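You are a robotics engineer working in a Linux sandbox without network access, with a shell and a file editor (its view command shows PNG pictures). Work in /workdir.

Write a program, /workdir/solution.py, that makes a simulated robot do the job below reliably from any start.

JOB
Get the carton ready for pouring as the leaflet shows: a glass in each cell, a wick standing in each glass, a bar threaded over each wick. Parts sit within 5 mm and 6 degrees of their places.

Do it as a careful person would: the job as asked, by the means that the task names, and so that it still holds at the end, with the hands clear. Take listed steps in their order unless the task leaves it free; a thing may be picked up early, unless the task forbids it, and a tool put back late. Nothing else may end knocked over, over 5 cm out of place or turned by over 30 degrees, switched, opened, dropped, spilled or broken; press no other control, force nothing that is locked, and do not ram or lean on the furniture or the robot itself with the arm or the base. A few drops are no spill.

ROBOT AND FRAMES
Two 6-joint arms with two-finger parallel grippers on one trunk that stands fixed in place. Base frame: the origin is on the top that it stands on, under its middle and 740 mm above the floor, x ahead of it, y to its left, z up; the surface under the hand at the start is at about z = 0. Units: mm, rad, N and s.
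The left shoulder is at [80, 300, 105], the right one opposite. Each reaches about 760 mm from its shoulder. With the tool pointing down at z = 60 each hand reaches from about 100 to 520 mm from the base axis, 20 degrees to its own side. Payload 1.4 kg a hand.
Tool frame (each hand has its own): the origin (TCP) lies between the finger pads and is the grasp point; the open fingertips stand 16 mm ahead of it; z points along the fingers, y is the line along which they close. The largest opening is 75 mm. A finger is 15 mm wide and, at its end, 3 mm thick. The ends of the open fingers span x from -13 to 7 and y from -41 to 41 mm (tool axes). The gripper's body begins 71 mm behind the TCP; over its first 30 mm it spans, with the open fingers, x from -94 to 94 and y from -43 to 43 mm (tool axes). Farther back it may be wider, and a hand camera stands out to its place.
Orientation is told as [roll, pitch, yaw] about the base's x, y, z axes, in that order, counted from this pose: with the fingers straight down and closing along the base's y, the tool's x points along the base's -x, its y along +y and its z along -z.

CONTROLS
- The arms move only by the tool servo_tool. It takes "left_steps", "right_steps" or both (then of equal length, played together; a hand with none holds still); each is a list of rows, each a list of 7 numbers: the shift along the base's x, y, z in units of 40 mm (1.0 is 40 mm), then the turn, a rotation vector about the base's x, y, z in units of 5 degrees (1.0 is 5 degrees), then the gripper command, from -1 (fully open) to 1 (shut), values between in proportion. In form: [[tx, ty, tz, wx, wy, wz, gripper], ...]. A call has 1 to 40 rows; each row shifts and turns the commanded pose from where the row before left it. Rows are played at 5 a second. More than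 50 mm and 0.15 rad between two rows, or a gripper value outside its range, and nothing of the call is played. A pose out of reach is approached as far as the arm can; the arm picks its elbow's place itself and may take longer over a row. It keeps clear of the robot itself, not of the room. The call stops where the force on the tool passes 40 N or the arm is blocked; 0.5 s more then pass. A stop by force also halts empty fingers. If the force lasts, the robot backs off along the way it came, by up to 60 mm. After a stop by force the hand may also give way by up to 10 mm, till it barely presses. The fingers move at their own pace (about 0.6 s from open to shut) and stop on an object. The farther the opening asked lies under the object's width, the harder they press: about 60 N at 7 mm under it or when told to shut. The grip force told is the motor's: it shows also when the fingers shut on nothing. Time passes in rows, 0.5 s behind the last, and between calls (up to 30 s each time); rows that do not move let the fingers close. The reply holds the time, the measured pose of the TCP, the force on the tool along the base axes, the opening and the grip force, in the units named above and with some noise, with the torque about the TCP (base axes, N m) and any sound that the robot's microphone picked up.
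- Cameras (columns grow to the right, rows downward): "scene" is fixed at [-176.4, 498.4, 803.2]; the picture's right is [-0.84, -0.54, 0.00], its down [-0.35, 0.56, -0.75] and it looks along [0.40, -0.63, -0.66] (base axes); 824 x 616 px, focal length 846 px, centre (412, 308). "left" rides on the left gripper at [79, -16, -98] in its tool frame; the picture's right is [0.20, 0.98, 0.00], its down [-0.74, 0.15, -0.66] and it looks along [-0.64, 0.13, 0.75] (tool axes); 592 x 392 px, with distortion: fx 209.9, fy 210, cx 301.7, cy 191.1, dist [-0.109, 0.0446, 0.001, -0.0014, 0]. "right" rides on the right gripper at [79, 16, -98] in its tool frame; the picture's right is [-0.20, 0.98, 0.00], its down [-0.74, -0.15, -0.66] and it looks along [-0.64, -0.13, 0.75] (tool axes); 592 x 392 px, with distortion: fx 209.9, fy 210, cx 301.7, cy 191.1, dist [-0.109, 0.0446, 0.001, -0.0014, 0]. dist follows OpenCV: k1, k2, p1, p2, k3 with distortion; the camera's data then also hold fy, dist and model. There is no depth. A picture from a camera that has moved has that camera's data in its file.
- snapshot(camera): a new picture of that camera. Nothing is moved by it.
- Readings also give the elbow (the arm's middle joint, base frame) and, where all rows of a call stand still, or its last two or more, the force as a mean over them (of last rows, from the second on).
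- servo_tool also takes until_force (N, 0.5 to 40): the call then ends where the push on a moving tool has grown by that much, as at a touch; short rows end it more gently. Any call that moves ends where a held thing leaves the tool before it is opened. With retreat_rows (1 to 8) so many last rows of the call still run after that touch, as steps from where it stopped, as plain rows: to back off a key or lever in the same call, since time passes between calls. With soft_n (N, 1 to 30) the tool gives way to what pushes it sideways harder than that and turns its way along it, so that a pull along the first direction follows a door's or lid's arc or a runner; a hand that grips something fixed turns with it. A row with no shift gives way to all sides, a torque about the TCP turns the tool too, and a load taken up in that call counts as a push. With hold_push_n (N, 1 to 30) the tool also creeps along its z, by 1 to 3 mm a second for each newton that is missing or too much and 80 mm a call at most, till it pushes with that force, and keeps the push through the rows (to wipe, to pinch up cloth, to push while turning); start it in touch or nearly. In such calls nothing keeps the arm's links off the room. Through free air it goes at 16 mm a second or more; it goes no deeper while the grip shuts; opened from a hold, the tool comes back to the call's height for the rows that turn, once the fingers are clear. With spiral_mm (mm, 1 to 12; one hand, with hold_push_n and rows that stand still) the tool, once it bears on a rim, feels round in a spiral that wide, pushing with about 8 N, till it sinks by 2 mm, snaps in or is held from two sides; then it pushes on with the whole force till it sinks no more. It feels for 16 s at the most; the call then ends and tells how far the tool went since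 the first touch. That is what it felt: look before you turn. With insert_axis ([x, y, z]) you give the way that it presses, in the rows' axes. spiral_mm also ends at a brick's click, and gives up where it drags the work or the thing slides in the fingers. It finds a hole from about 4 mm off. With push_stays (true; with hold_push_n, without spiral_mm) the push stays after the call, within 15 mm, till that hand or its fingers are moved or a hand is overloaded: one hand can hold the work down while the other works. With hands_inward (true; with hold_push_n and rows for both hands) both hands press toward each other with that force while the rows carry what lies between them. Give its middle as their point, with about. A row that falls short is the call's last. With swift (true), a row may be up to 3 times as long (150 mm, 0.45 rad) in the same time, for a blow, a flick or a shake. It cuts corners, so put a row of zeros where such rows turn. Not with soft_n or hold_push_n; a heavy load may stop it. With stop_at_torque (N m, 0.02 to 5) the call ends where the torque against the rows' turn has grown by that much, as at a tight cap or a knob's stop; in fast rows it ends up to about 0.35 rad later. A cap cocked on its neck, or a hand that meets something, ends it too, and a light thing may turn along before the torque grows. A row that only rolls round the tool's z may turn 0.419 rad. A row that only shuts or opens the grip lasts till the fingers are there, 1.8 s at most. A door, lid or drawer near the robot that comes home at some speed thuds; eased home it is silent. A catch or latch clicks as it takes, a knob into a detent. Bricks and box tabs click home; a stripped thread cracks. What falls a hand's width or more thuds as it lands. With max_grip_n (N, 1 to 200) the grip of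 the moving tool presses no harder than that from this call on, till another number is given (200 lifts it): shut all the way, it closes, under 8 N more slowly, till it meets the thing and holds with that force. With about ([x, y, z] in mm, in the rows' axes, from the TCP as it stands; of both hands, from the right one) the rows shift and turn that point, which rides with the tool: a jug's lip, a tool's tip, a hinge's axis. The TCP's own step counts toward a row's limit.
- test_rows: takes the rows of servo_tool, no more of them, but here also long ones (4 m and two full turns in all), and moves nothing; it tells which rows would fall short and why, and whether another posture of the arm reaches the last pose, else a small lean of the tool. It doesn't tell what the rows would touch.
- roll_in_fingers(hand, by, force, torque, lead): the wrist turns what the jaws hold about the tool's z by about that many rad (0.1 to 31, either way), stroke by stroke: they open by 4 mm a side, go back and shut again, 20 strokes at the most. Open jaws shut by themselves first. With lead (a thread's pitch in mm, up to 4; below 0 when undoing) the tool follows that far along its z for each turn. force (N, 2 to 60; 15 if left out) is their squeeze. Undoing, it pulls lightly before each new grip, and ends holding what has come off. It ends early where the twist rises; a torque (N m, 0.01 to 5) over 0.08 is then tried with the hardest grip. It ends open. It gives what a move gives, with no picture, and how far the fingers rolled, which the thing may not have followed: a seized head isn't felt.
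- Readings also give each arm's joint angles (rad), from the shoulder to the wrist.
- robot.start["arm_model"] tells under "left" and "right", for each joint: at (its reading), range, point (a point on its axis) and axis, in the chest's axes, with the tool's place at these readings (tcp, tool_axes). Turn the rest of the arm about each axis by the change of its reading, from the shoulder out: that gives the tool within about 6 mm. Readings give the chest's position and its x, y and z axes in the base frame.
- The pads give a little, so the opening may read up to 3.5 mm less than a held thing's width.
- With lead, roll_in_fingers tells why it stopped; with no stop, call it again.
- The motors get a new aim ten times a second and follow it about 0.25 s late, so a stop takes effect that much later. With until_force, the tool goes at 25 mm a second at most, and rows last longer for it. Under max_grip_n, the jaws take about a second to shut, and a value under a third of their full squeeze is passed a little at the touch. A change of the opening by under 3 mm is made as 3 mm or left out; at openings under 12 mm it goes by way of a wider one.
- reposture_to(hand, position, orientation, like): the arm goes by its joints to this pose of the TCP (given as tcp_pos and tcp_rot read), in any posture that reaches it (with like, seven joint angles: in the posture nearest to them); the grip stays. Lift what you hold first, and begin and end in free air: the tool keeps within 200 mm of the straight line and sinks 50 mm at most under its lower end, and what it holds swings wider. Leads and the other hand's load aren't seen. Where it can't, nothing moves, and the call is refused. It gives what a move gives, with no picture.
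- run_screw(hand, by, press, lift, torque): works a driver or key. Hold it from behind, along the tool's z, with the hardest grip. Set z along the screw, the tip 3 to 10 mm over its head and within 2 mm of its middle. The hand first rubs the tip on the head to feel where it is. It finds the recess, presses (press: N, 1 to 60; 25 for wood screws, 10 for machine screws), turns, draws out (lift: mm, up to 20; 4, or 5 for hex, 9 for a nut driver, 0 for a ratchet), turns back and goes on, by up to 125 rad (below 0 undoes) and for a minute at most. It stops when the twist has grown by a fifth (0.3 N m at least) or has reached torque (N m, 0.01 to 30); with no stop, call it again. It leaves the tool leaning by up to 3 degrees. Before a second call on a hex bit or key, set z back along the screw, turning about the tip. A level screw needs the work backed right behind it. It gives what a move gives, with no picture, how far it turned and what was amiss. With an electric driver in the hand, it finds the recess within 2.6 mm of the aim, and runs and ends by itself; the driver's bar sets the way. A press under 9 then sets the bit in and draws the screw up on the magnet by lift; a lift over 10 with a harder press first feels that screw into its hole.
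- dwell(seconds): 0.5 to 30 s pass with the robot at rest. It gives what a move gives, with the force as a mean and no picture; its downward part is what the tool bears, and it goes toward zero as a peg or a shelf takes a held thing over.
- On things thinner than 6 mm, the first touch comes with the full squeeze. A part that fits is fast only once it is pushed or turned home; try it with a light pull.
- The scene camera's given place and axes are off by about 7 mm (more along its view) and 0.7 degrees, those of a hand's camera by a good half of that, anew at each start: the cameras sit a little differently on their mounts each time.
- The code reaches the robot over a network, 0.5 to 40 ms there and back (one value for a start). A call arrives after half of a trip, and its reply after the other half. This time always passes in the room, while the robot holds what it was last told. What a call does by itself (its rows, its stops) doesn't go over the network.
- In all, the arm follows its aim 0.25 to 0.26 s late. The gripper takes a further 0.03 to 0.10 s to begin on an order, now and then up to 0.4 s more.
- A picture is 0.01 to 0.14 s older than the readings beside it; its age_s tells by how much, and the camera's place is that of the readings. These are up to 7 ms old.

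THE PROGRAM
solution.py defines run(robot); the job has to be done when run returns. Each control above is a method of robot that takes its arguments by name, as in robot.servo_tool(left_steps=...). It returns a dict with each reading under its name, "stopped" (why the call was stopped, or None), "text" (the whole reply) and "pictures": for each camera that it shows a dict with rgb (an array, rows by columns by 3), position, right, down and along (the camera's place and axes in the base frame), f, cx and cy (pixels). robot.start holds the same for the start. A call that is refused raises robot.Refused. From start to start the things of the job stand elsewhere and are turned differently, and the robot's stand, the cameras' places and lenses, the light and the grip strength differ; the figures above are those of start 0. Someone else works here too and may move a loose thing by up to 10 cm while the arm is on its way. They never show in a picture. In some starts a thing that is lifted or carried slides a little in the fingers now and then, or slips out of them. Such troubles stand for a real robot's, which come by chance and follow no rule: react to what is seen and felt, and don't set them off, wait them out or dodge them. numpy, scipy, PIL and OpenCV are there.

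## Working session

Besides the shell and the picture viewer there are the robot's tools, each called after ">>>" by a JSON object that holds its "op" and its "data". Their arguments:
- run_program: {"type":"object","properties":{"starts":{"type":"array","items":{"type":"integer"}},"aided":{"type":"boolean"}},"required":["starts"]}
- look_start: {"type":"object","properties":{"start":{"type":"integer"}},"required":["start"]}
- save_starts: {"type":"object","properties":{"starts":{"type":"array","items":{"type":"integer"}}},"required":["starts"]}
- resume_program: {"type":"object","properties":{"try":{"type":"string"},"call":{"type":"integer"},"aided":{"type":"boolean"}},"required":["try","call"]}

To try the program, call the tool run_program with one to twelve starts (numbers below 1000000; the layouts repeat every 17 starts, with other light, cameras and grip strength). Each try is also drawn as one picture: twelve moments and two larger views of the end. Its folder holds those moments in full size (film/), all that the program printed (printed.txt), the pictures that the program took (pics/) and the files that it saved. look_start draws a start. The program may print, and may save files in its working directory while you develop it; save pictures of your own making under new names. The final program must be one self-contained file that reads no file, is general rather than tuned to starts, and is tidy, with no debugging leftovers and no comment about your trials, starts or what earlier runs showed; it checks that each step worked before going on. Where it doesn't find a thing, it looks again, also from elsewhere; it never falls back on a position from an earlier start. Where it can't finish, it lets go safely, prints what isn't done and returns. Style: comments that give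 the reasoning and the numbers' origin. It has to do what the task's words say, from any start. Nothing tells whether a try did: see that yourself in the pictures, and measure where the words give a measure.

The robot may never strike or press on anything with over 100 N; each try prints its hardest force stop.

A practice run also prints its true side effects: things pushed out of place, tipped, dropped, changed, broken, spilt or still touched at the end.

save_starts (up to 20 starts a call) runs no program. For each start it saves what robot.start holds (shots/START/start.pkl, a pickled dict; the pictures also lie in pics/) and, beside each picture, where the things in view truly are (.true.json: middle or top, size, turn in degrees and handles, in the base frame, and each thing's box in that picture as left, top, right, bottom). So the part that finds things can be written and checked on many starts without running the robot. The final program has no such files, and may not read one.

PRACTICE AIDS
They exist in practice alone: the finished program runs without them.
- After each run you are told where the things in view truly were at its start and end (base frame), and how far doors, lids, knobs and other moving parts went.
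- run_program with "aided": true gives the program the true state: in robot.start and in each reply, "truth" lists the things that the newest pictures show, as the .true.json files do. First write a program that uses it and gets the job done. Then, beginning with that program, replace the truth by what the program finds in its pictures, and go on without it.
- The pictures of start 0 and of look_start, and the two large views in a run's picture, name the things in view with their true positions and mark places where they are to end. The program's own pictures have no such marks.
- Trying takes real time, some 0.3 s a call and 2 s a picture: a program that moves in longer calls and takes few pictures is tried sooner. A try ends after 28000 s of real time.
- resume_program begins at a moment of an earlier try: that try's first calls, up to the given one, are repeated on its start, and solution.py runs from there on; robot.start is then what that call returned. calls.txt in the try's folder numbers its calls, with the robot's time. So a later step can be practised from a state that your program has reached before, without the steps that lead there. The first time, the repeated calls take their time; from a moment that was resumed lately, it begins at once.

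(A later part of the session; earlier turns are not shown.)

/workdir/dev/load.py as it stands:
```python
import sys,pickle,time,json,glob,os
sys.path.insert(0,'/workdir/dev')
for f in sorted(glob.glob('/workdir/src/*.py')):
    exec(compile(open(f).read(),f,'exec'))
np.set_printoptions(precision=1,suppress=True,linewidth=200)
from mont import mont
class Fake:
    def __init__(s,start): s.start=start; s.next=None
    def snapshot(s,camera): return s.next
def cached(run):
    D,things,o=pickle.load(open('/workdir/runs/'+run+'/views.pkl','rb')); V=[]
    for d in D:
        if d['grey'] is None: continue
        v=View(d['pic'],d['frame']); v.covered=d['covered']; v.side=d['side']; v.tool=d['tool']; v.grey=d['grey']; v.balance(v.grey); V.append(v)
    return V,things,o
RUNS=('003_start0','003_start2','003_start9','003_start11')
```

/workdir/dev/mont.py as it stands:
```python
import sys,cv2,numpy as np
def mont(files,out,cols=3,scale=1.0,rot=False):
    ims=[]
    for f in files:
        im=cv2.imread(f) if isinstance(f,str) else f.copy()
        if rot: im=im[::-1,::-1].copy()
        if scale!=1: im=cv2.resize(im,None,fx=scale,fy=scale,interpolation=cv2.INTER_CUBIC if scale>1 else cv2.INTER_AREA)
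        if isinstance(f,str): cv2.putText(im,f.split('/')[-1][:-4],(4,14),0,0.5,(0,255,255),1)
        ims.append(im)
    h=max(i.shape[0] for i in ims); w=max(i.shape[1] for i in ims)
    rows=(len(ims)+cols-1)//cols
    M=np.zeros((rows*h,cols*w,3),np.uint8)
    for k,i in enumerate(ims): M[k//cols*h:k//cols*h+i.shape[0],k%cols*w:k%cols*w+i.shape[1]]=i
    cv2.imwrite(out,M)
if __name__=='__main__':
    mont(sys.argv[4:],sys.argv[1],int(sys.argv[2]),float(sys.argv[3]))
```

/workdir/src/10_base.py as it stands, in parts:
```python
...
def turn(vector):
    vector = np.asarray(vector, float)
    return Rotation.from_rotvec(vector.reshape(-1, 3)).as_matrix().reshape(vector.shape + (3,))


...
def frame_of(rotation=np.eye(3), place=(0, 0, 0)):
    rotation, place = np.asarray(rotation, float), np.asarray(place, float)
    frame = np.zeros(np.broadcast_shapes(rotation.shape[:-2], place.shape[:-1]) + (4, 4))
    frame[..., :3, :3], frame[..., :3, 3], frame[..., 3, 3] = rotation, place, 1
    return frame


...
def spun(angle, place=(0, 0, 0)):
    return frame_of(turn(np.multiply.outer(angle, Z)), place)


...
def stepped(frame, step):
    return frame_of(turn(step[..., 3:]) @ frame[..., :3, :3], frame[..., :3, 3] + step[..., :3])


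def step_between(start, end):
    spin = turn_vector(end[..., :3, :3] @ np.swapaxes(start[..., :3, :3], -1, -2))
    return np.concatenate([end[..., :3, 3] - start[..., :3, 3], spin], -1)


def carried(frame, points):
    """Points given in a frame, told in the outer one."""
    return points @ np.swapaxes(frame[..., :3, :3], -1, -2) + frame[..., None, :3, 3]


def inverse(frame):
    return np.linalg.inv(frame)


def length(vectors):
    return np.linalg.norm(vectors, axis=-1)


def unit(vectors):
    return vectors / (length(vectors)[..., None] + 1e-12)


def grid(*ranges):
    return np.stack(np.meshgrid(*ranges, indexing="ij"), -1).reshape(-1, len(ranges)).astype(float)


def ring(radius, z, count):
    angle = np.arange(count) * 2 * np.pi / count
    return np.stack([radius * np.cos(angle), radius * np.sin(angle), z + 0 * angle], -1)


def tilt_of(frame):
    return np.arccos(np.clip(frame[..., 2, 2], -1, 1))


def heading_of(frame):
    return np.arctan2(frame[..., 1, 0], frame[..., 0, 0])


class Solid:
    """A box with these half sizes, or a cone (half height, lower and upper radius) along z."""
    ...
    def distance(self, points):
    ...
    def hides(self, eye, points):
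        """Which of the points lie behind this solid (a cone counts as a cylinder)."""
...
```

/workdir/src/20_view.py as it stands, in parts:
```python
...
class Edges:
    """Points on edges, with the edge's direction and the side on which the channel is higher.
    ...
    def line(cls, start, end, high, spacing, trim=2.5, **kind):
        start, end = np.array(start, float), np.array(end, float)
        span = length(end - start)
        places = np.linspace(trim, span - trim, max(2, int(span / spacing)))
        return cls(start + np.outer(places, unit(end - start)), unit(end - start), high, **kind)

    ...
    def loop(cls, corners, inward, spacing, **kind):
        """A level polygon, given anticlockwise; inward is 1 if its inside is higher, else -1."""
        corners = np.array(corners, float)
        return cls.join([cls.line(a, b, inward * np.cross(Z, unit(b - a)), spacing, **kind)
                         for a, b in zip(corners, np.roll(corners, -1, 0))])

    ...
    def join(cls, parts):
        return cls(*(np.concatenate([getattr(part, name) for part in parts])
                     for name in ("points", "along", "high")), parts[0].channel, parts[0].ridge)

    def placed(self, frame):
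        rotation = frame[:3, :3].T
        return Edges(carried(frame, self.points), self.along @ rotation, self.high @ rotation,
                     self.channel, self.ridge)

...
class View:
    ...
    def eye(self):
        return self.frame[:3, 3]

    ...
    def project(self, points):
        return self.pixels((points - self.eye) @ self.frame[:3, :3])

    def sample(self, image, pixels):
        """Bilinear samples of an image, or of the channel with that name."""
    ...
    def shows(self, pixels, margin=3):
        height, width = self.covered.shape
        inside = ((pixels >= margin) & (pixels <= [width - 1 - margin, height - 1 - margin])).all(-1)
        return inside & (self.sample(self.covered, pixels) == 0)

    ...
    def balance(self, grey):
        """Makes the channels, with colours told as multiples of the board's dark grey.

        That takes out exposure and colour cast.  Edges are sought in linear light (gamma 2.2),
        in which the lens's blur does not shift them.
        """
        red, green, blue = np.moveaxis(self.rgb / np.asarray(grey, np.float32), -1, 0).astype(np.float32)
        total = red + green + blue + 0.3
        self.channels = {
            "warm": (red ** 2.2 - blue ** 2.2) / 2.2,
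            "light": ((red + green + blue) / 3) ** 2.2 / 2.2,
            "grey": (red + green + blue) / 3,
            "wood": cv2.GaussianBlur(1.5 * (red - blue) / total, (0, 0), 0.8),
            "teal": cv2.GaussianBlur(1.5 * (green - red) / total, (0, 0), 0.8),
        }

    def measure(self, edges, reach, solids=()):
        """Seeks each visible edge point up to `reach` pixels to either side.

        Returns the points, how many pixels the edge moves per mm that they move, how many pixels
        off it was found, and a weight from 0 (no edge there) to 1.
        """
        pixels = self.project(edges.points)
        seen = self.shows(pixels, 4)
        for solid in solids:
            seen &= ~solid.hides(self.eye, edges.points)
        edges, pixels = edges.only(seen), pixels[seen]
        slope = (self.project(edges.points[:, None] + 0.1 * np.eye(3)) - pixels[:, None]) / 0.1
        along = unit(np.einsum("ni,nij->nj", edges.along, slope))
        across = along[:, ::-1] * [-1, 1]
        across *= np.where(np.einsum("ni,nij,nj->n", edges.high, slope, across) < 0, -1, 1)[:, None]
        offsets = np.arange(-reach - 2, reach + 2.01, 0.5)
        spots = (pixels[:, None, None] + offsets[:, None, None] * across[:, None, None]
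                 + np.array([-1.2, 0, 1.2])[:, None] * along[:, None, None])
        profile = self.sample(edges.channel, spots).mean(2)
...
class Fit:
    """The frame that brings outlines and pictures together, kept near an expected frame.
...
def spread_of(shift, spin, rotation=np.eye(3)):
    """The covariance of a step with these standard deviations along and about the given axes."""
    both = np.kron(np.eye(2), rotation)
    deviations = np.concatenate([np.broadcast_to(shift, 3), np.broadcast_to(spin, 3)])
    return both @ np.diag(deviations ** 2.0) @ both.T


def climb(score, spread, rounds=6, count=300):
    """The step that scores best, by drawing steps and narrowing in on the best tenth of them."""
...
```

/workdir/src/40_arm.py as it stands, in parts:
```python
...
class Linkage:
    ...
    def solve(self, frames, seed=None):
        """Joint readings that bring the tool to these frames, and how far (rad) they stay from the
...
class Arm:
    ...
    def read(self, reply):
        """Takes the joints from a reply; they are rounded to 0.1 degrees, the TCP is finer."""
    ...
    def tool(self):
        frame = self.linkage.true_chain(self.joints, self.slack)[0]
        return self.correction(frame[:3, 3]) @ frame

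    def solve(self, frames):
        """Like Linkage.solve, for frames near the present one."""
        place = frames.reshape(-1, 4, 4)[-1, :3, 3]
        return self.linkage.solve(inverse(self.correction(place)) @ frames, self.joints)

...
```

View /workdir/pics/a.png

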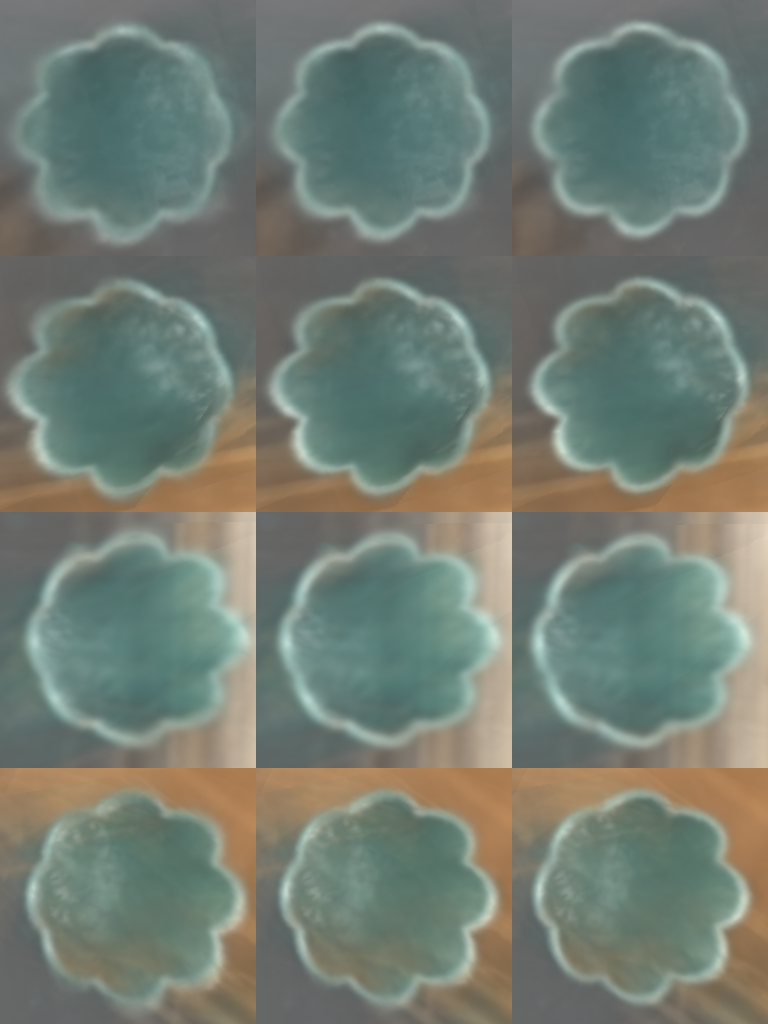

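```bash
cd /workdir && cat > dev/g3.py <<'EOF'
exec(open('/workdir/dev/load.py').read())
def rim(par,n=48):
    r0,a,z0,b=par
    th=(np.arange(n)+.5)*2*np.pi/n
    def P(th):
        s=np.abs(np.cos(4*th)); r=r0+a*s
        return np.stack([r*np.cos(th),r*np.sin(th),z0+b*s],-1)
    p=P(th); return Edges(p,unit(P(th+1e-3)-P(th-1e-3)),p*[1,1,0],'blue',True)
G=[]
for run in RUNS:
    V,things,o=cached(run)
    for v in V: v.channels['blue']=(v.rgb[...,2]/v.grey[2]).astype(np.float32)
    for t in things:
        if t['name']!='petal glass' or t['tilt']: continue
        p=np.array(t['centre'])-o; F=spun(np.radians(t['yaw']),[p[0],p[1],13])
        G.append([F,[v for v in V if length(v.eye-p)<300],F.copy()])
par=np.array([22.5,3,57,2.5])
for it in range(5):
    E=rim(par); A=[];B=[];W=[];TH=[]
    for g in G:
        f=Fit(lambda fr,reach:[v.measure(E.placed(fr),reach) for v in g[1]],g[0],spread_of((2,2,.001),(1e-5,1e-5,.05)),(3,2,2)); g[0]=f.frame
        if it==4: print(step_between(g[2],g[0])*[1,1,1,57,57,57],f.count,'%.2f'%f.share,len(g[1]))
        for v in g[1]:
            pts,sl,fo,w=v.measure(E.placed(g[0]),2)
            loc=carried(inverse(g[0]),pts); th=np.arctan2(loc[:,1],loc[:,0]); s=np.abs(np.cos(4*th))
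            rad=unit(loc*[1,1,0])@g[0][:3,:3].T; dr=(sl*rad).sum(1); dz=sl[:,2]
            A.append(np.stack([dr,dr*s,dz,dz*s],1)); B.append(fo); W.append(w/(1+(fo/.7)**2)**2); TH.append(s)
    A,B,W,TH=map(np.concatenate,(A,B,W,TH)); d=np.linalg.solve(A.T@(W[:,None]*A),A.T@(W*B)); par=par+d; print(np.round(par,2).tolist(),np.sqrt((W*B*B).sum()/W.sum()))
for s in np.unique(TH.round(2)):
    m=np.abs(TH-s)<.02; a=A[m][:,[0,2]]; print(s,np.round(np.linalg.solve(a.T@(W[m,None]*a),a.T@(W[m]*B[m])),2).tolist())
ims=[]
for run in RUNS:
    V,things,o=cached(run)
    for name,n in (('long wick',3),('centring bar',1)):
        c=[]
        for t in things:
            if t['name']!=name: continue
            p=np.array(t['centre'])-o
            for v in V:
                px=v.project(p)
                if v.shows(px[None],50)[0]: c.append((length(v.eye-p),id(v),v,px))
        c.sort(key=lambda a:a[:2])
        for d,_,v,px in c[:3*n:3]: ims.append(cv2.getRectSubPix(v.rgb[...,::-1].copy(),(130,130),tuple(map(float,px)))[::-1,::-1])
mont(ims,'pics/a.png',4,2)
EOF
export OMP_NUM_THREADS=1; python3 dev/g3.py
```

```text
[22.58, 2.96, 57.11, 2.7] 0.32211154849710605
[22.63, 2.94, 57.22, 2.77] 0.28835922168613637
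[22.65, 2.92, 57.32, 2.79] 0.27231813911801245
[22.65, 2.92, 57.38, 2.79] 0.26519995963685195
[ 0.1  0.   0.  -0.  -0.  -0. ] 1204 0.95 52
[ 0.1 -0.1  0.  -0.  -0.  -0.1] 651 0.83 51
[-0.   0.1  0.   0.  -0.  -0.2] 592 0.96 25
[ 0.1 -0.   0.   0.  -0.  -0.3] 1117 0.80 35
[ 0.1  0.1  0.   0.  -0.  -0.2] 658 0.95 25
[ 0.   0.   0.   0.  -0.   0.3] 1349 0.95 60
[ 0.3  0.   0.  -0.  -0.   0.3] 701 0.97 20
[ 0.1 -0.1  0.  -0.  -0.  -0. ] 475 0.79 22
[ 0.1  0.1  0.  -0.  -0.   0. ] 493 0.98 29
[ 0.1  0.   0.   0.  -0.   0.2] 981 0.94 59
[ 0.1  0.   0.  -0.  -0.   0.7] 129 0.93 7
[ 0.4 -0.2  0.  -0.  -0.   1.1] 270 0.72 15
[ 0.1  0.1  0.  -0.  -0.  -0.5] 490 0.76 42
[-0.  -0.   0.   0.  -0.  -0.2] 899 0.89 63
[-0.1  0.1  0.   0.  -0.   0.1] 852 0.87 33
[22.66, 2.91, 57.43, 2.79] 0.26270322958682246
0.26 [-0.0, 0.04]
0.71 [0.01, 0.06]
0.97 [-0.01, 0.04]
```

View /workdir/pics/a.png

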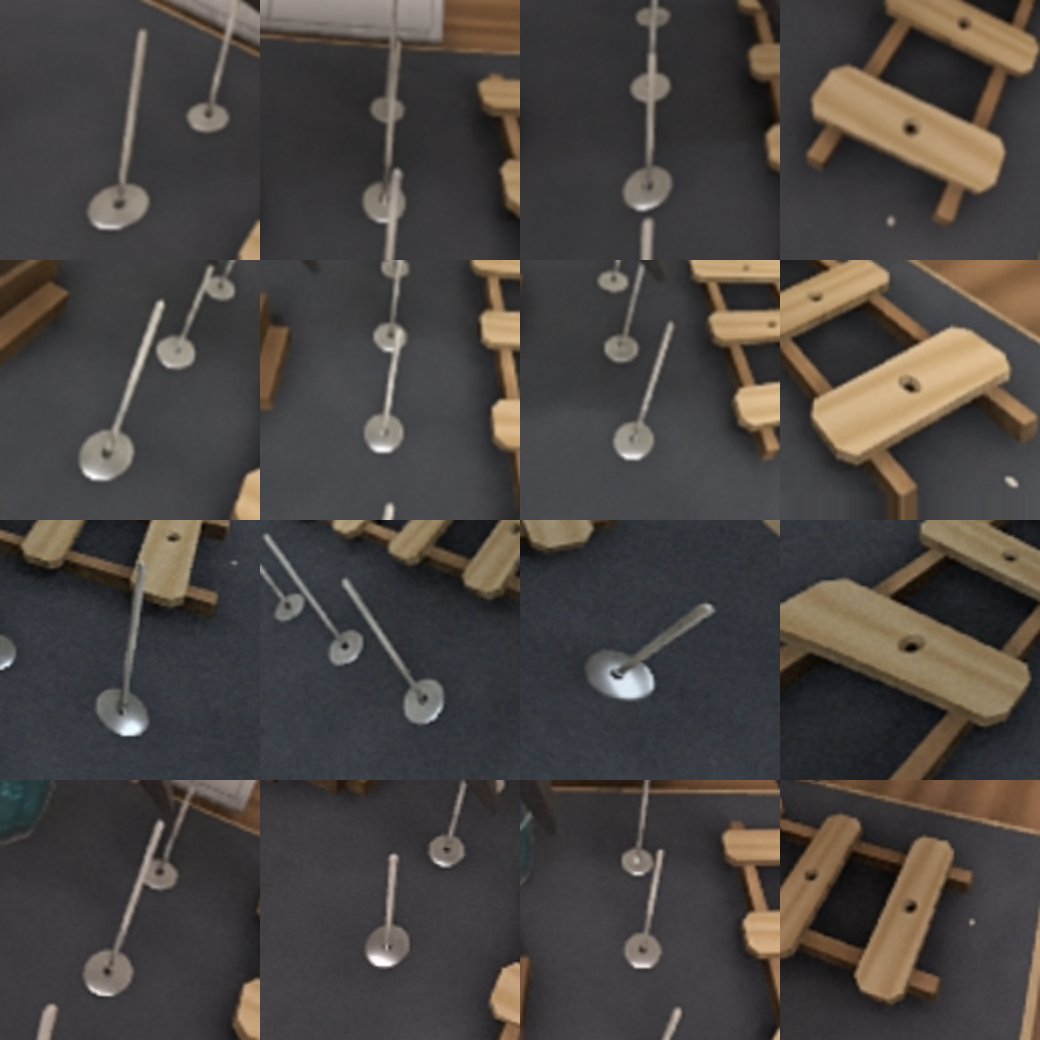

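```bash
cd /workdir && df -h . | tail -1; cat > dev/g4.py <<'EOF'
exec(open('/workdir/dev/load.py').read())
ims=[]
for run in RUNS[:2]:
    V,things,o=cached(run)
    acc=0;w=0
    for t in things:
        if t['name']!='centring bar': continue
        p=np.array(t['centre'])-o
        F=spun(np.radians(t['yaw']),[p[0],p[1],31]); P=carried(F,grid(np.arange(-50,50,.125),np.arange(-17,17,.125),[0])).reshape(800,272,3)
        for v in V:
            d=length(v.eye-F[:3,3]); px=v.project(P); m=v.shows(px)
            if d<230 and m.mean()>.5: acc=acc+v.sample(v.rgb,px).astype(float)/v.grey*m[...,None]/d**2; w=w+m[...,None]/d**2
    ims.append(np.clip(acc/(w+1e-12)*70,0,255).astype(np.uint8)[...,::-1])
    acc=0;w=0
    for t in things:
        if t['name']!='long wick': continue
        p=np.array(t['centre'])-o
        for v in V:
            s=unit(np.cross(v.eye-p,Z)); g=grid(np.arange(50,-50,-.125),np.arange(-17,17,.125)); P=(p+g[:,:1]*Z+g[:,1:]*s).reshape(800,272,3)
            d=length(v.eye-p); px=v.project(P); m=v.shows(px)
            if d<260 and m.mean()>.8 and (v.eye-p)[2]/d<.75: acc=acc+v.sample(v.rgb,px).astype(float)/v.grey*m[...,None]/d**2; w=w+m[...,None]/d**2
    ims.append(np.clip(acc/(w+1e-12)*70,0,255).astype(np.uint8)[...,::-1])
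mont(ims,'pics/a.png',4,1)
for s in range(17):
    st=pickle.load(open(f'shots/{s}/start.pkl','rb'))
    th=sum([json.load(open(f))['things'] for f in glob.glob(f'shots/{s}/pics/*.true.json')],[])
    c=np.array([t['centre'] for t in th if t['name']=='pouring carton'][0])
    l=[t for t in th if 'leaflet' in t['name']]
    print(s,c,[(np.array(t['centre'])-c*[1,1,0],t['yaw'],t['size']) for t in l[:1]],st['left_tcp_pos'],st['right_tcp_pos'],set(t['name'] for t in th)-{'petal glass','long wick','centring bar','pouring carton','dark grey work board','wicking leaflet'})
EOF
export OMP_NUM_THREADS=1; python3 dev/g4.py
```

```text
/dev/vda        252G  2.2G   79G   3% /
0 [ 315. -170.   30.] [(array([275., -28., 133.]), -90.0, [420.0, 193.0, 265.0])] [398.1, 295.8, 115.2] [257.2, -477.6, 122.0] set()
1 [ 365. -120.   30.] [(array([275.,  -9., 133.]), -91.0, [420.0, 193.0, 265.0])] [397.7, 294.5, 114.2] [398.1, -294.7, 121.8] set()
2 [ 365. -220.   30.] [] [397.8, 294.4, 114.5] [258.1, -476.6, 122.9] set()
3 [ 365. -220.   30.] [] [394.9, 294.6, 117.6] [258.1, -475.7, 123.4] set()
4 [ 315. -170.   30.] [] [397.8, 294.2, 115.2] [233.3, -498.7, 122.2] set()
5 [ 365. -170.   30.] [] [398.4, 295.0, 111.9] [239.5, -493.3, 122.3] set()
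6 [ 365. -170.   30.] [] [398.0, 294.6, 114.6] [258.0, -477.4, 122.5] set()
7 [ 365. -120.   30.] [(array([277.,  19., 133.]), -90.0, [420.0, 193.0, 265.0])] [397.6, 294.5, 114.9] [398.4, -294.4, 122.2] set()
8 [ 315. -220.   30.] [] [397.4, 294.5, 115.4] [220.4, -507.0, 122.3] set()
9 [365. -70.  30.] [(array([270.,   0., 133.]), -90.0, [420.0, 193.0, 265.0])] [395.6, 295.0, 117.6] [397.7, -294.1, 122.6] set()
10 [ 365. -220.   30.] [] [397.8, 294.2, 114.4] [250.0, -484.5, 121.7] set()
11 [ 315. -220.   30.] [] [397.0, 294.9, 111.4] [193.2, -524.0, 122.2] set()
12 [ 365. -120.   30.] [(array([273.,  -9., 133.]), -90.0, [420.0, 193.0, 265.0])] [397.8, 294.0, 121.6] [398.2, -295.3, 122.0] set()
13 [ 365. -120.   30.] [(array([275., -18., 133.]), -89.0, [420.0, 193.0, 265.0])] [397.2, 294.6, 114.7] [398.3, -295.3, 122.1] set()
14 [ 315. -220.   30.] [(array([270.,   0., 133.]), -90.0, [420.0, 193.0, 265.0])] [397.1, 294.6, 114.4] [242.5, -491.3, 122.0] set()
15 [ 365. -120.   30.] [(array([270.,   0., 133.]), -90.0, [420.0, 193.0, 265.0])] [398.0, 294.1, 114.1] [397.9, -294.4, 122.0] set()
16 [ 365. -120.   30.] [(array([270.,   0., 133.]), -90.0, [420.0, 193.0, 265.0])] [397.4, 294.5, 114.6] [398.0, -294.6, 122.0] set()
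```

View /workdir/pics/a.png

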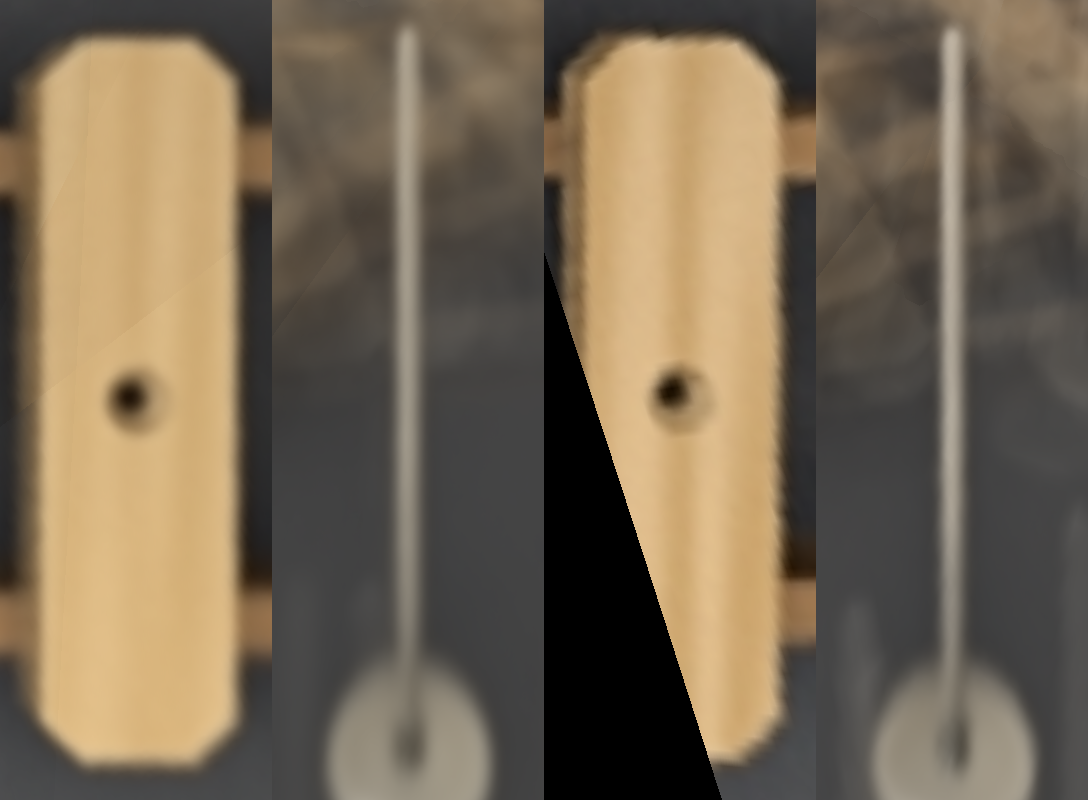

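```bash
cd /workdir && python3 - <<'EOF'
import re
p='src/20_view.py'; s=open(p).read()
old=s[s.index("        total = red + green + blue + 0.3"):s.index("    def measure(")]
new='''        total = red + green + blue + 0.3
        wood, teal = (cv2.GaussianBlur(1.5 * excess / total, (0, 0), 0.8) for excess in (red - blue, green - red))

        def thin(image, size):
            return cv2.morphologyEx(image, cv2.MORPH_TOPHAT, np.ones((size, size), np.uint8))

        def likeness(image, low, high, blur):
            return cv2.GaussianBlur(np.clip((image - low) / (high - low), 0, 1), (0, 0), blur)

        self.channels = {
            "warm": (red ** 2.2 - blue ** 2.2) / 2.2,
            "light": ((red + green + blue) / 3) ** 2.2 / 2.2,
            "grey": (red + green + blue) / 3,
            "blue": blue,
            "pale": blue ** 2.2 / 2.2,
            "wood": wood,
            # From 0 to 1, how much a pixel looks like each thing.  Glass reads 0.1 to 0.2 in teal and
            # its rim 0.3 to 0.8 over its sides in blue; a wick reads 1 over its sides; a bar reads 2
            # to 2.5 in green, the table 1.5; paper reads 2.5 in blue.
            "glass": likeness(teal, 0.02, 0.08, 1),
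            "rim": likeness(thin(blue, 5), 0.12, 0.4, 1) * likeness(teal, -0.04, 0.02, 1),
            "wick": likeness(cv2.dilate(thin(np.minimum(red, blue), 9), None), 0.3, 0.7, 0.7),
            "bar": likeness(np.minimum(green, 12 * wood), 1.4, 2, 1),
            "paper": likeness(blue, 1.4, 2, 1),
        }

'''
s=s.replace(old,new); open(p,'w').write(s)
EOF
cat > src/50_parts.py <<'EOF'
# ------------------------------------------------------------------------------------------------
# The loose parts.  A part's frame is at its middle, with z along a glass or wick and x along a bar.
# ------------------------------------------------------------------------------------------------

def evidence(views, channel, points):
    """The mean of a channel at these points over the views that show them; near views count more."""
    total = weight = 0
    for view in views:
        pixels = view.project(points)
        counts = view.shows(pixels) * np.minimum(300 / length(points - view.eye), 1) ** 3
        total, weight = total + counts * view.sample(channel, pixels), weight + counts
    return total / (weight + 0.1)


def ground(points):
    """The height of the board or the table under these points."""
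    return BOARD_TOP * (np.abs(points[..., :2]) < BOARD.size[:2]).all(-1)


def headings(count, span=2 * np.pi):
    return turn(np.outer(np.arange(count) * span / count, Z))


class Part:
    """What the kinds of parts have in common.  Each kind gives:

    SHAPE   its solids, as (z of the middle, sizes, cone)
    HULL    points on its outside
    MARKS   (channel, points, weight): how it looks, for a search; the first points are its core
    RESTS   (turns, height of the middle): how it can lie on a level surface
    STEP    the spacing of the search's grid
    TWINS   the turns after which it looks the same
    """

    def __init__(self, frame):
        self.frame = frame
        self.views = []             # those that show it since it last moved

    def __str__(self):
        return type(self).__name__.lower()

    @property
    def place(self):
        return self.frame[:3, 3]

    @property
    def solids(self):
        return [Solid(self.frame @ frame_of(place=z * Z), size, cone) for z, size, cone in self.SHAPE]

    @classmethod
    def score(cls, views, frames):
        return sum(weight * evidence(views, channel, carried(frames, points)).mean(-1)
                   for channel, points, weight in cls.MARKS)

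    @classmethod
    def levels(cls, spots):
        return ground(spots)

    @classmethod
    def search(cls, views, low, high, solids, taken=()):
        """The parts of this kind that rest between two corners, but for those at the taken places."""
        spots = grid(np.arange(low[0], high[0], cls.STEP), np.arange(low[1], high[1], cls.STEP), [0])
        frames = []
        for turns, height in cls.RESTS:
            middles = spots + np.outer(cls.levels(spots) + height, Z)
            core = evidence(views, cls.MARKS[0][0], middles)
            frames.append(frame_of(turns, middles[np.argsort(-core)[:min(1500, (core > 0.4).sum())], None]))
        frames = np.concatenate([each.reshape(-1, 4, 4) for each in frames])
        for solid in solids:
            frames = frames[solid.distance(frames[:, :3, 3]) > 0]
        for place in taken:
            frames = frames[length(frames[:, :3, 3] - place) > cls.APART]
        if not len(frames):
            return []
        scores = np.concatenate([cls.score(views, part) for part in np.array_split(frames, len(frames) // 2000 + 1)])
        found = []
        for _ in range(14):
            if scores.max() < 0.3:
                break
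            part = cls(frames[np.argmax(scores)])
            alike = (frames[:, :3, 2] @ part.frame[:3, 2] > 0.8) & (length(frames[:, :3, 3] - part.place) < 3 * cls.STEP)
            scores[alike] = 0
            part.polish(views)
            if part.fit(views, part.resting(3, 0.1), solids):
                found.append(part)
                scores[length(frames[:, :3, 3] - part.place) < cls.APART] = 0
        return sorted(found, key=lambda part: -part.share)

    def resting(self, shift, spin):
        """The covariance of this part's step if it only slides and turns on what bears it."""
        return spread_of((shift, shift, 0.7), (0.01, 0.01, spin)) + spread_of(0, (0, 0, self.ROLL), self.frame[:3, :3])

    def polish(self, views):
        near = sorted(views, key=lambda view: length(view.eye - self.place) + 1e3 * ~view.shows(view.project(self.place)))
        self.frame = stepped(self.frame, climb(lambda steps: 150 * self.score(near[:5], stepped(self.frame, steps)),
                                               self.resting(self.STEP, 0.15), count=200))

    def outline(self, views, solids, frame, reach):
        return [view.measure(edges.placed(frame), reach, solids) for view in views
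                for edges in self.edges(carried(inverse(frame), view.eye[None])[0])]

    def fit(self, views, spread, solids, reaches=(4, 3, 2, 2)):
        """Fits the part's outline to those of these views that show it well; tells if it is there."""
        views = [view for view in views if self.shown(view, solids) > 0.3]
        views = sorted(views, key=lambda view: length(view.eye - self.place))[:6]
        if not views:
            return False
        fit = Fit(lambda frame, reach: self.outline(views, solids, frame, reach), self.frame, spread, reaches)
        self.share = fit.share
        if fit.share < 0.5 or fit.count < 12:
            return False
        self.frame, self.views, self.spread = fit.frame, views, fit.spread
        return True

    def shown(self, view, solids):
        """What share of the part this view has in plain sight, near enough to tell."""
        points = carried(self.frame, self.MARKS[0][1])
        seen = view.shows(view.project(points)) & (length(points - view.eye) < 480)
        for solid in solids:
            seen &= ~solid.hides(view.eye, points)
        return seen.mean()


def rim_points(angle):
    """The middle of the rim: eight petals, triangulated from some hundred pictures to 0.1 mm."""
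    petal = np.abs(np.cos(4 * angle))
    radius = 22.66 + 2.91 * petal
    return np.stack([radius * np.cos(angle), radius * np.sin(angle), 27.5 + 2.8 * petal], -1)


class Glass(Part):
    SHAPE = [(0, (30, 19.7, 26), True)]
    HULL = np.concatenate([ring(19.7, -30, 8), ring(23, 0, 8), ring(26, 30, 12)])
    ANGLES = (np.arange(48) + 0.5) * np.pi / 24
    RIM = Edges(rim_points(ANGLES), rim_points(ANGLES + 0.01) - rim_points(ANGLES - 0.01), Z, "blue", ridge=True)
    MARKS = [("glass", np.concatenate([ring(14, 24, 6), ring(10, 0, 3), ring(8, -20, 3)]), 0.4),
             ("rim", RIM.points[::2], 0.9)]
    # On its side a glass lies on its wall, which flares by 6 degrees.
    RESTS = [(headings(3, np.pi / 4), 30), (headings(24) @ turn(np.radians(84) * Y), 21.5)]
    STEP, APART, ROLL = 5, 36, 0.3
    TWINS = headings(8)

    def edges(self, eye):
        return [self.RIM]


class Wick(Part):
    SHAPE = [(-44, (2, 10, 10), True), (0, (46, 1.5, 1.5), True)]
    HULL = np.concatenate([ring(10, -46, 8), np.outer(np.linspace(-30, 46, 8), Z)])
    ROD = np.outer(np.linspace(-36, 43, 12), Z)
    MARKS = [("wick", ROD, 0.8), ("paper", ring(6, -45, 4), 0.2),
             ("wick", np.concatenate([ring(8, z, 4) for z in (-15, 10, 35)]), -0.4)]
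    # On its side a wick rests on the edge of its tab and on its tip.
    RESTS = [(headings(1), 46), (headings(90) @ turn(np.radians(95.5) * Y), 5.7)]
    STEP, APART, ROLL = 2.5, 12, 0
    TWINS = headings(24)

    def edges(self, eye):
        side, tab = unit(np.cross(Z, eye) + 1e-9), ring(1, 0, 16)
        flanks = [Edges.line(1.3 * s * side - 36 * Z, 1.3 * s * side + 46 * Z, -s * side, 4, channel="pale")
                  for s in (-1, 1)]
        tip = Edges(np.outer([-0.2, 0, 0.2], side) + 46 * Z, side, -Z, "pale")
        return [Edges.join(flanks + [tip, Edges(9.8 * tab - 45.2 * Z, np.cross(Z, tab), -tab, "pale")])]


class Bar(Part):
    SHAPE = [(0, (45, 12, 3), False)]
    HULL = grid(np.linspace(-45, 45, 7), [-12, 12], [-3, 3])
    MARKS = [("bar", grid([-38, -24, -10, 10, 24, 38], [-8, 8], [3]), 1),
             ("bar", np.concatenate([grid([-40, -15, 0, 15, 40], [-18, 18], [3]), grid([-51, 51], [-6, 6], [3])]), -0.8)]
    RESTS = [(headings(18, np.pi), 3)]
    STEP, APART, ROLL = 4, 20, 0
    TWINS = headings(2)
    CORNERS = np.array([(44.6, -6.3), (44.6, 6.3), (39.3, 11.7), (-39.3, 11.7),
                        (-44.6, 6.3), (-44.6, -6.3), (-39.3, -11.7), (39.3, -11.7)])
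    TOP = Edges.loop(np.column_stack([CORNERS, [3] * 8]), 1, 3, trim=1.5, channel="light")

    @classmethod
    def levels(cls, spots):
        between = (np.abs(spots[:, 0]) < 114) & (np.abs(spots[:, 1] + 295) < 30)
        return np.where(between, RAIL_TOP, ground(spots))

    def edges(self, eye):
        return [self.TOP]


def find_leaflet(views):
    """The leaflet as a solid: a 420 x 297 mm sheet that leans back by 27 degrees, behind the carton."""
    lean = frame_of(turn(np.radians(27) * Y))
    inside, outside = (np.concatenate([grid([0], [-210 - out, 210 + out], np.linspace(15, 120, 8)),
                                       grid([0], np.linspace(-200, 200, 12), [2 - out])]) for out in (-5, 5))

    def score(frames):
        return sum(sign * evidence(views, "paper", carried(frames @ lean, points)).mean(-1)
                   for sign, points in ((1, inside), (-1, outside)))

    spots = grid(np.arange(150, 280, 4), np.arange(-120, 121, 4), [0])
    frame = frame_of(place=spots[np.argmax(score(frame_of(place=spots)))])
    frame = stepped(frame, climb(lambda steps: 200 * score(stepped(frame, steps)), spread_of((4, 4, 0.01), (1e-4, 1e-4, 0.04))))
    print(frame[:3, 3], heading_of(frame), score(frame))
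    return Solid(frame @ lean @ frame_of(place=(60, 0, 110)), (63, 212, 190))
EOF
cat > dev/p1.py <<'EOF'
exec(open('/workdir/dev/load.py').read())
NAMES={'petal glass':Glass,'long wick':Wick,'centring bar':Bar}
for run in RUNS:
    V,things,o=cached(run)
    V=[v for v in V if v.tool[2,3]>140]; V=[v for v in V if v.side=='right'][:9]+[v for v in V if v.side=='left'][:6]
    print(run,[np.array(t['centre'])-o for t in things if 'leaf' in t['name']])
    leaf=find_leaflet(V)
    for name,K in NAMES.items():
        t0=time.time(); F=K.search(V,(-260,-450),(300,560),[CARTON,leaf]); print(name,'%.1fs'%(time.time()-t0))
        T=np.array([t['centre'] for t in things if t['name']==name])-o
        for p in F: print('   ',p.place,'err',p.place-T[np.argmin(length(T-p.place))],'tilt %.0f yaw %.0f share %.2f views %d score %.2f'%(np.degrees(tilt_of(p.frame)),np.degrees(heading_of(p.frame)),p.share,len(p.views),K.score(V,p.frame)))
EOF
export OMP_NUM_THREADS=1; python3 dev/p1.py
```

```text
003_start0 [array([275., -28., 133.])]
[181.  -28.1  -0. ] 0.0049498416315369295 0.7283318487704344
petal glass 1.4s
    [-66.9 201.9  42.9] err [ 0.1 -0.1 -0.1] tilt 0 yaw -2 share 0.95 views 6 score 0.86
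    [ -2.1 342.   43.3] err [-0.1  0.   0.3] tilt 0 yaw -10 share 0.94 views 5 score 0.85
    [-158.4  194.1   42.1] err [ 0.6 -0.9 -0.9] tilt 0 yaw 3 share 0.85 views 3 score 0.58
    [95.1 73.2 42.7] err [ 0.1  0.2 -0.3] tilt 0 yaw 1 share 0.76 views 6 score 0.70
long wick 5.7s
    [ -30.1 -195.2   59.3] err [-0.1 -0.2  0.3] tilt 0 yaw 2 share 0.93 views 6 score 0.66
    [ -90.3 -195.2   59.5] err [-0.3 -0.2  0.5] tilt 0 yaw 7 share 0.90 views 4 score 0.66
    [  30.  -195.2   59.4] err [-0.  -0.2  0.4] tilt 0 yaw -34 share 0.89 views 6 score 0.76
    [-113.5 -380.8    6.9] err [ -23.5 -185.8  -52.1] tilt 95 yaw 177 share 0.79 views 2 score 0.62
    [-113.6 -373.6   17.3] err [ -23.6 -178.6  -41.7] tilt 95 yaw 176 share 0.75 views 2 score 0.61
centring bar 1.4s
    [ -30.  -294.9   28.5] err [0.  0.1 0.5] tilt 0 yaw 90 share 0.99 views 6 score 0.95
    [  90.2 -295.1   28.3] err [ 0.2 -0.1  0.3] tilt 1 yaw 89 share 0.99 views 5 score 0.87
    [  30.  -295.    28.5] err [-0.   0.   0.5] tilt 0 yaw 89 share 0.99 views 6 score 0.94
    [ -89.9 -294.9   28.4] err [0.1 0.1 0.4] tilt 0 yaw 90 share 0.99 views 5 score 0.93
    [ -89.9 -288.1   28.3] err [0.1 6.9 0.3] tilt 0 yaw 90 share 0.75 views 5 score 0.77
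    [  30.1 -288.1   28.4] err [0.1 6.9 0.4] tilt 0 yaw 89 share 0.74 views 6 score 0.77
    [ -29.9 -305.7   28.5] err [  0.1 -10.7   0.5] tilt 0 yaw 90 share 0.72 views 6 score 0.65
    [ -90.  -306.    28.1] err [  0.  -11.    0.1] tilt 1 yaw 90 share 0.72 views 5 score 0.64
    [ -30.  -282.5   28.5] err [ 0.  12.5  0.5] tilt 0 yaw 90 share 0.71 views 6 score 0.67
    [-168.1  283.8    3.1] err [-78.1 578.8 -24.9] tilt 0 yaw 90 share 0.57 views 1 score 0.57
003_start2 [array([270.,   0., 133.])]
[175.6  -0.7   0. ] 0.004425345159407479 0.6728957105526459
petal glass 1.4s
    [-57.8 379.1  43.2] err [0.2 0.1 0.2] tilt 0 yaw 36 share 0.98 views 5 score 0.81
    [ 37.3 347.1  43.1] err [0.3 0.1 0.1] tilt 0 yaw 5 share 0.96 views 6 score 0.85
    [-102.1  191.    43.1] err [-0.1 -0.   0.1] tilt 0 yaw 20 share 0.96 views 6 score 0.85
    [ 98. 141.  43.] err [ 0.  0. -0.] tilt 0 yaw 30 share 0.71 views 6 score 0.69
long wick 5.8s
    [  30.3 -195.3   58.9] err [ 0.3 -0.3 -0.1] tilt 0 yaw 21 share 0.97 views 6 score 0.69
    [ -30.3 -195.2   59.5] err [-0.3 -0.2  0.5] tilt 0 yaw 19 share 0.92 views 6 score 0.72
    [ -90.  -195.3   59.4] err [ 0.  -0.3  0.4] tilt 0 yaw 13 share 0.87 views 6 score 0.74
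centring bar 1.4s
    [ -30.  -294.8   28.5] err [0.  0.2 0.5] tilt 1 yaw 90 share 1.00 views 6 score 0.92
    [ -30.  -294.8   28.6] err [-0.   0.2  0.6] tilt 1 yaw 90 share 1.00 views 5 score 0.92
    [  91.1 -295.5   27.6] err [ 1.1 -0.5 -0.4] tilt 1 yaw 89 share 1.00 views 5 score 0.83
    [  90.9 -295.4   27.8] err [ 0.9 -0.4 -0.2] tilt 1 yaw 89 share 1.00 views 5 score 0.83
    [  30.7 -295.5   27.8] err [ 0.7 -0.5 -0.2] tilt 0 yaw 89 share 1.00 views 4 score 0.90
    [ -89.8 -294.9   28.4] err [0.2 0.1 0.4] tilt 1 yaw 90 share 0.99 views 6 score 0.95
    [  30.3 -293.4   28.2] err [0.3 1.6 0.2] tilt 0 yaw 90 share 0.79 views 5 score 0.90
    [  41.  -301.3   18.4] err [11.  -6.3 -9.6] tilt 2 yaw 88 share 0.77 views 4 score 0.85
    [ -89.8 -286.2   28.4] err [0.2 8.8 0.4] tilt 1 yaw 90 share 0.75 views 6 score 0.72
    [ -23.5 -301.    20.4] err [ 6.5 -6.  -7.6] tilt 1 yaw 89 share 0.69 views 6 score 0.87
    [ -89.9 -314.    28.5] err [  0.1 -19.    0.5] tilt 1 yaw 90 share 0.66 views 6 score 0.60
    [ -85.6 -301.3   20. ] err [ 4.4 -6.3 -8. ] tilt 3 yaw 89 share 0.63 views 6 score 0.91
003_start9 [array([270.,   0., 133.])]
[175.2  -0.1  -0. ] 0.0001711744495710494 0.7067001174292263
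petal glass 1.4s
    [-34.2 244.9  43. ] err [-0.2 -0.1  0. ] tilt 0 yaw 9 share 0.99 views 3 score 0.93
    [-129.9  -79.    42.8] err [ 0.1 -0.  -0.2] tilt 0 yaw 5 share 0.94 views 6 score 0.80
    [ 37.9 347.   43.1] err [-0.1  0.   0.1] tilt 0 yaw -8 share 0.92 views 3 score 0.76
    [ 82.2 194.9  43.4] err [ 0.2 -0.1  0.4] tilt 0 yaw -7 share 0.71 views 6 score 0.72
long wick 5.3s
    [  30.4 -194.9   58.9] err [ 0.4  0.1 -0.1] tilt 0 yaw -20 share 0.95 views 6 score 0.75
    [ -90.1 -195.1   59.3] err [-0.1 -0.1  0.3] tilt 0 yaw -1 share 0.94 views 6 score 0.71
    [ -30.1 -195.2   59.4] err [-0.1 -0.2  0.4] tilt 0 yaw -17 share 0.93 views 6 score 0.74
centring bar 1.4s
    [ -29.7 -295.2   28.2] err [ 0.3 -0.2  0.2] tilt 0 yaw 90 share 1.00 views 6 score 0.90
    [  90.4 -295.3   28. ] err [ 0.4 -0.3  0. ] tilt 1 yaw 90 share 1.00 views 6 score 0.81
    [  30.2 -295.1   28.2] err [ 0.2 -0.1  0.2] tilt 0 yaw 90 share 1.00 views 6 score 0.89
    [ -89.8 -295.1   28.3] err [ 0.2 -0.1  0.3] tilt 1 yaw 90 share 0.99 views 6 score 0.94
    [  90.3 -289.3   28.1] err [0.3 5.7 0.1] tilt 1 yaw 90 share 0.79 views 6 score 0.71
    [ -89.8 -282.7   28.4] err [ 0.2 12.3  0.4] tilt 0 yaw 90 share 0.73 views 6 score 0.69
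    [  30.2 -306.8   28.2] err [  0.2 -11.8   0.2] tilt 0 yaw 90 share 0.72 views 6 score 0.60
    [ -89.9 -310.4   28.4] err [  0.1 -15.4   0.4] tilt 1 yaw 90 share 0.71 views 6 score 0.68
    [  30.2 -282.9   28.3] err [ 0.2 12.1  0.3] tilt 0 yaw 90 share 0.70 views 5 score 0.62
    [ -29.7 -280.6   28.1] err [ 0.3 14.4  0.1] tilt 1 yaw 90 share 0.70 views 6 score 0.65
    [ -29.6 -308.6   28.1] err [  0.4 -13.6   0.1] tilt 0 yaw 90 share 0.67 views 6 score 0.64
    [ -85.4 -304.5   20.4] err [ 4.6 -9.5 -7.6] tilt 1 yaw 89 share 0.61 views 6 score 0.70
003_start11 [array([278., -18., 133.])]
[183.6 -18.7  -0. ] 0.0037729643741359863 0.7356341621843541
petal glass 1.3s
    [-126.   126.1   42.8] err [ 0.   0.1 -0.2] tilt 0 yaw 32 share 0.91 views 6 score 0.76
    [  80.3 -108.    42.6] err [ 0.3 -0.  -0.4] tilt 0 yaw -6 share 0.72 views 5 score 0.76
    [-155.   264.9   42.8] err [ 0.  -0.1 -0.2] tilt 0 yaw 10 share 0.68 views 3 score 0.49
    [219.9 261.3  21.1] err [-0.1  1.3  0.1] tilt 84 yaw 55 share 0.57 views 6 score 0.44
long wick 6.3s
    [  30.  -195.2   59.3] err [-0.  -0.2  0.3] tilt 0 yaw 20 share 0.90 views 5 score 0.78
    [ -90.  -195.    59.5] err [0.  0.  0.5] tilt 0 yaw -14 share 0.86 views 5 score 0.71
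    [ -30.1 -195.    59.5] err [-0.1 -0.   0.5] tilt 0 yaw 17 share 0.85 views 6 score 0.72
    [  33.5 -373.7   16.3] err [   3.5 -178.7  -42.7] tilt 95 yaw 5 share 0.73 views 4 score 0.67
    [  45.3 -374.    16. ] err [  15.3 -179.   -43. ] tilt 95 yaw 5 share 0.72 views 4 score 0.67
    [  83.3 -373.7   16.4] err [  -6.7 -178.7  -42.6] tilt 95 yaw 5 share 0.72 views 4 score 0.66
    [  17.5 -373.8   16.1] err [ -12.5 -178.8  -42.9] tilt 95 yaw 5 share 0.71 views 5 score 0.67
    [  62.4 -373.7   16.4] err [ -27.6 -178.7  -42.6] tilt 95 yaw 5 share 0.70 views 4 score 0.67
    [  75.6 -373.5   16.5] err [ -14.4 -178.5  -42.5] tilt 95 yaw 5 share 0.66 views 4 score 0.66
centring bar 1.4s
    [  30.  -295.    28.4] err [0.  0.  0.4] tilt 0 yaw 90 share 1.00 views 4 score 0.94
    [ -29.9 -294.9   28.3] err [0.1 0.1 0.3] tilt 0 yaw 90 share 1.00 views 6 score 0.92
    [  90.2 -295.2   28.3] err [ 0.2 -0.2  0.3] tilt 1 yaw 89 share 1.00 views 5 score 0.90
    [ -89.6 -294.9   28. ] err [0.4 0.1 0. ] tilt 1 yaw 90 share 1.00 views 5 score 0.93
    [ -30.  -294.8   28.4] err [0.  0.2 0.4] tilt 0 yaw 90 share 0.93 views 6 score 0.92
    [ -28.2 -297.2   24.7] err [ 1.8 -2.2 -3.3] tilt 2 yaw 89 share 0.90 views 5 score 0.91
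    [ -89.7 -286.8   28.4] err [0.3 8.2 0.4] tilt 0 yaw 90 share 0.76 views 6 score 0.73
    [  29.7 -289.5   28.8] err [-0.3  5.5  0.8] tilt 0 yaw 90 share 0.75 views 4 score 0.86
    [ 100.7 -301.6   18.7] err [10.7 -6.6 -9.3] tilt 2 yaw 89 share 0.72 views 5 score 0.84
    [  90.1 -287.3   28.4] err [0.1 7.7 0.4] tilt 1 yaw 89 share 0.71 views 5 score 0.71
    [ -89.5 -313.3   27.6] err [  0.5 -18.3  -0.4] tilt 1 yaw 90 share 0.68 views 5 score 0.64
    [  37.5 -301.1   19.1] err [ 7.5 -6.1 -8.9] tilt 2 yaw 89 share 0.64 views 4 score 0.90
    [ -87.  -306.2   16. ] err [  3.  -11.2 -12. ] tilt 1 yaw 90 share 0.53 views 5 score 0.78
    [  62.5 -329.2   26.9] err [-27.5 -34.2  -1.1] tilt 2 yaw -1 share 0.53 views 4 score 0.54
```

```bash
cd /workdir && cat > dev/p2.py <<'EOF'
exec(open('/workdir/dev/load.py').read())
ims=[]
for run in (RUNS[0],RUNS[2]):
    V,things,o=cached(run)
    V=[v for v in V if v.tool[2,3]>140]; V=[v for v in V if v.side=='right'][:9]+[v for v in V if v.side=='left'][:6]
    w=Wick(frame_of(place=(90,-195,59))); print(Wick.score(V,w.frame),[evidence(V,c,carried(w.frame,p)).round(2).tolist() for c,p,_ in Wick.MARKS], w.fit(V,w.resting(3,.1),[CARTON]),w.share)
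    V.sort(key=lambda v:length(v.eye-w.place)+1e3*(w.shown(v,[])<.5))
    for v in V[:1]:
        ims+= [v.rgb[::-1,::-1,::-1]]+[cv2.cvtColor((v.channels[c]*255).astype(np.uint8)[::-1,::-1],cv2.COLOR_GRAY2BGR) for c in ('wick',)]
mont(ims,'pics/a.png',2,1)
EOF
export OMP_NUM_THREADS=1; python3 dev/p2.py
```

```text
0.4441556814320244 [[0.83, 0.82, 0.83, 0.9, 0.92, 0.97, 0.76, 0.45, 0.22, 0.07, 0.13, 0.16], [0.14, 0.48, 0.49, 0.57], [0.81, 0.05, 0.77, 0.25, 0.26, 0.06, 0.79, 0.06, 0.12, 0.05, 0.01, 0.06]] True 0.7464788732394366
0.5876522191649963 [[0.75, 0.89, 0.91, 0.91, 0.95, 0.9, 0.79, 0.74, 0.68, 0.53, 0.43, 0.6], [0.33, 0.43, 0.35, 0.28], [0.55, 0.09, 0.44, 0.06, 0.28, 0.11, 0.38, 0.18, 0.22, 0.09, 0.17, 0.04]] True 0.8434782608695652
```

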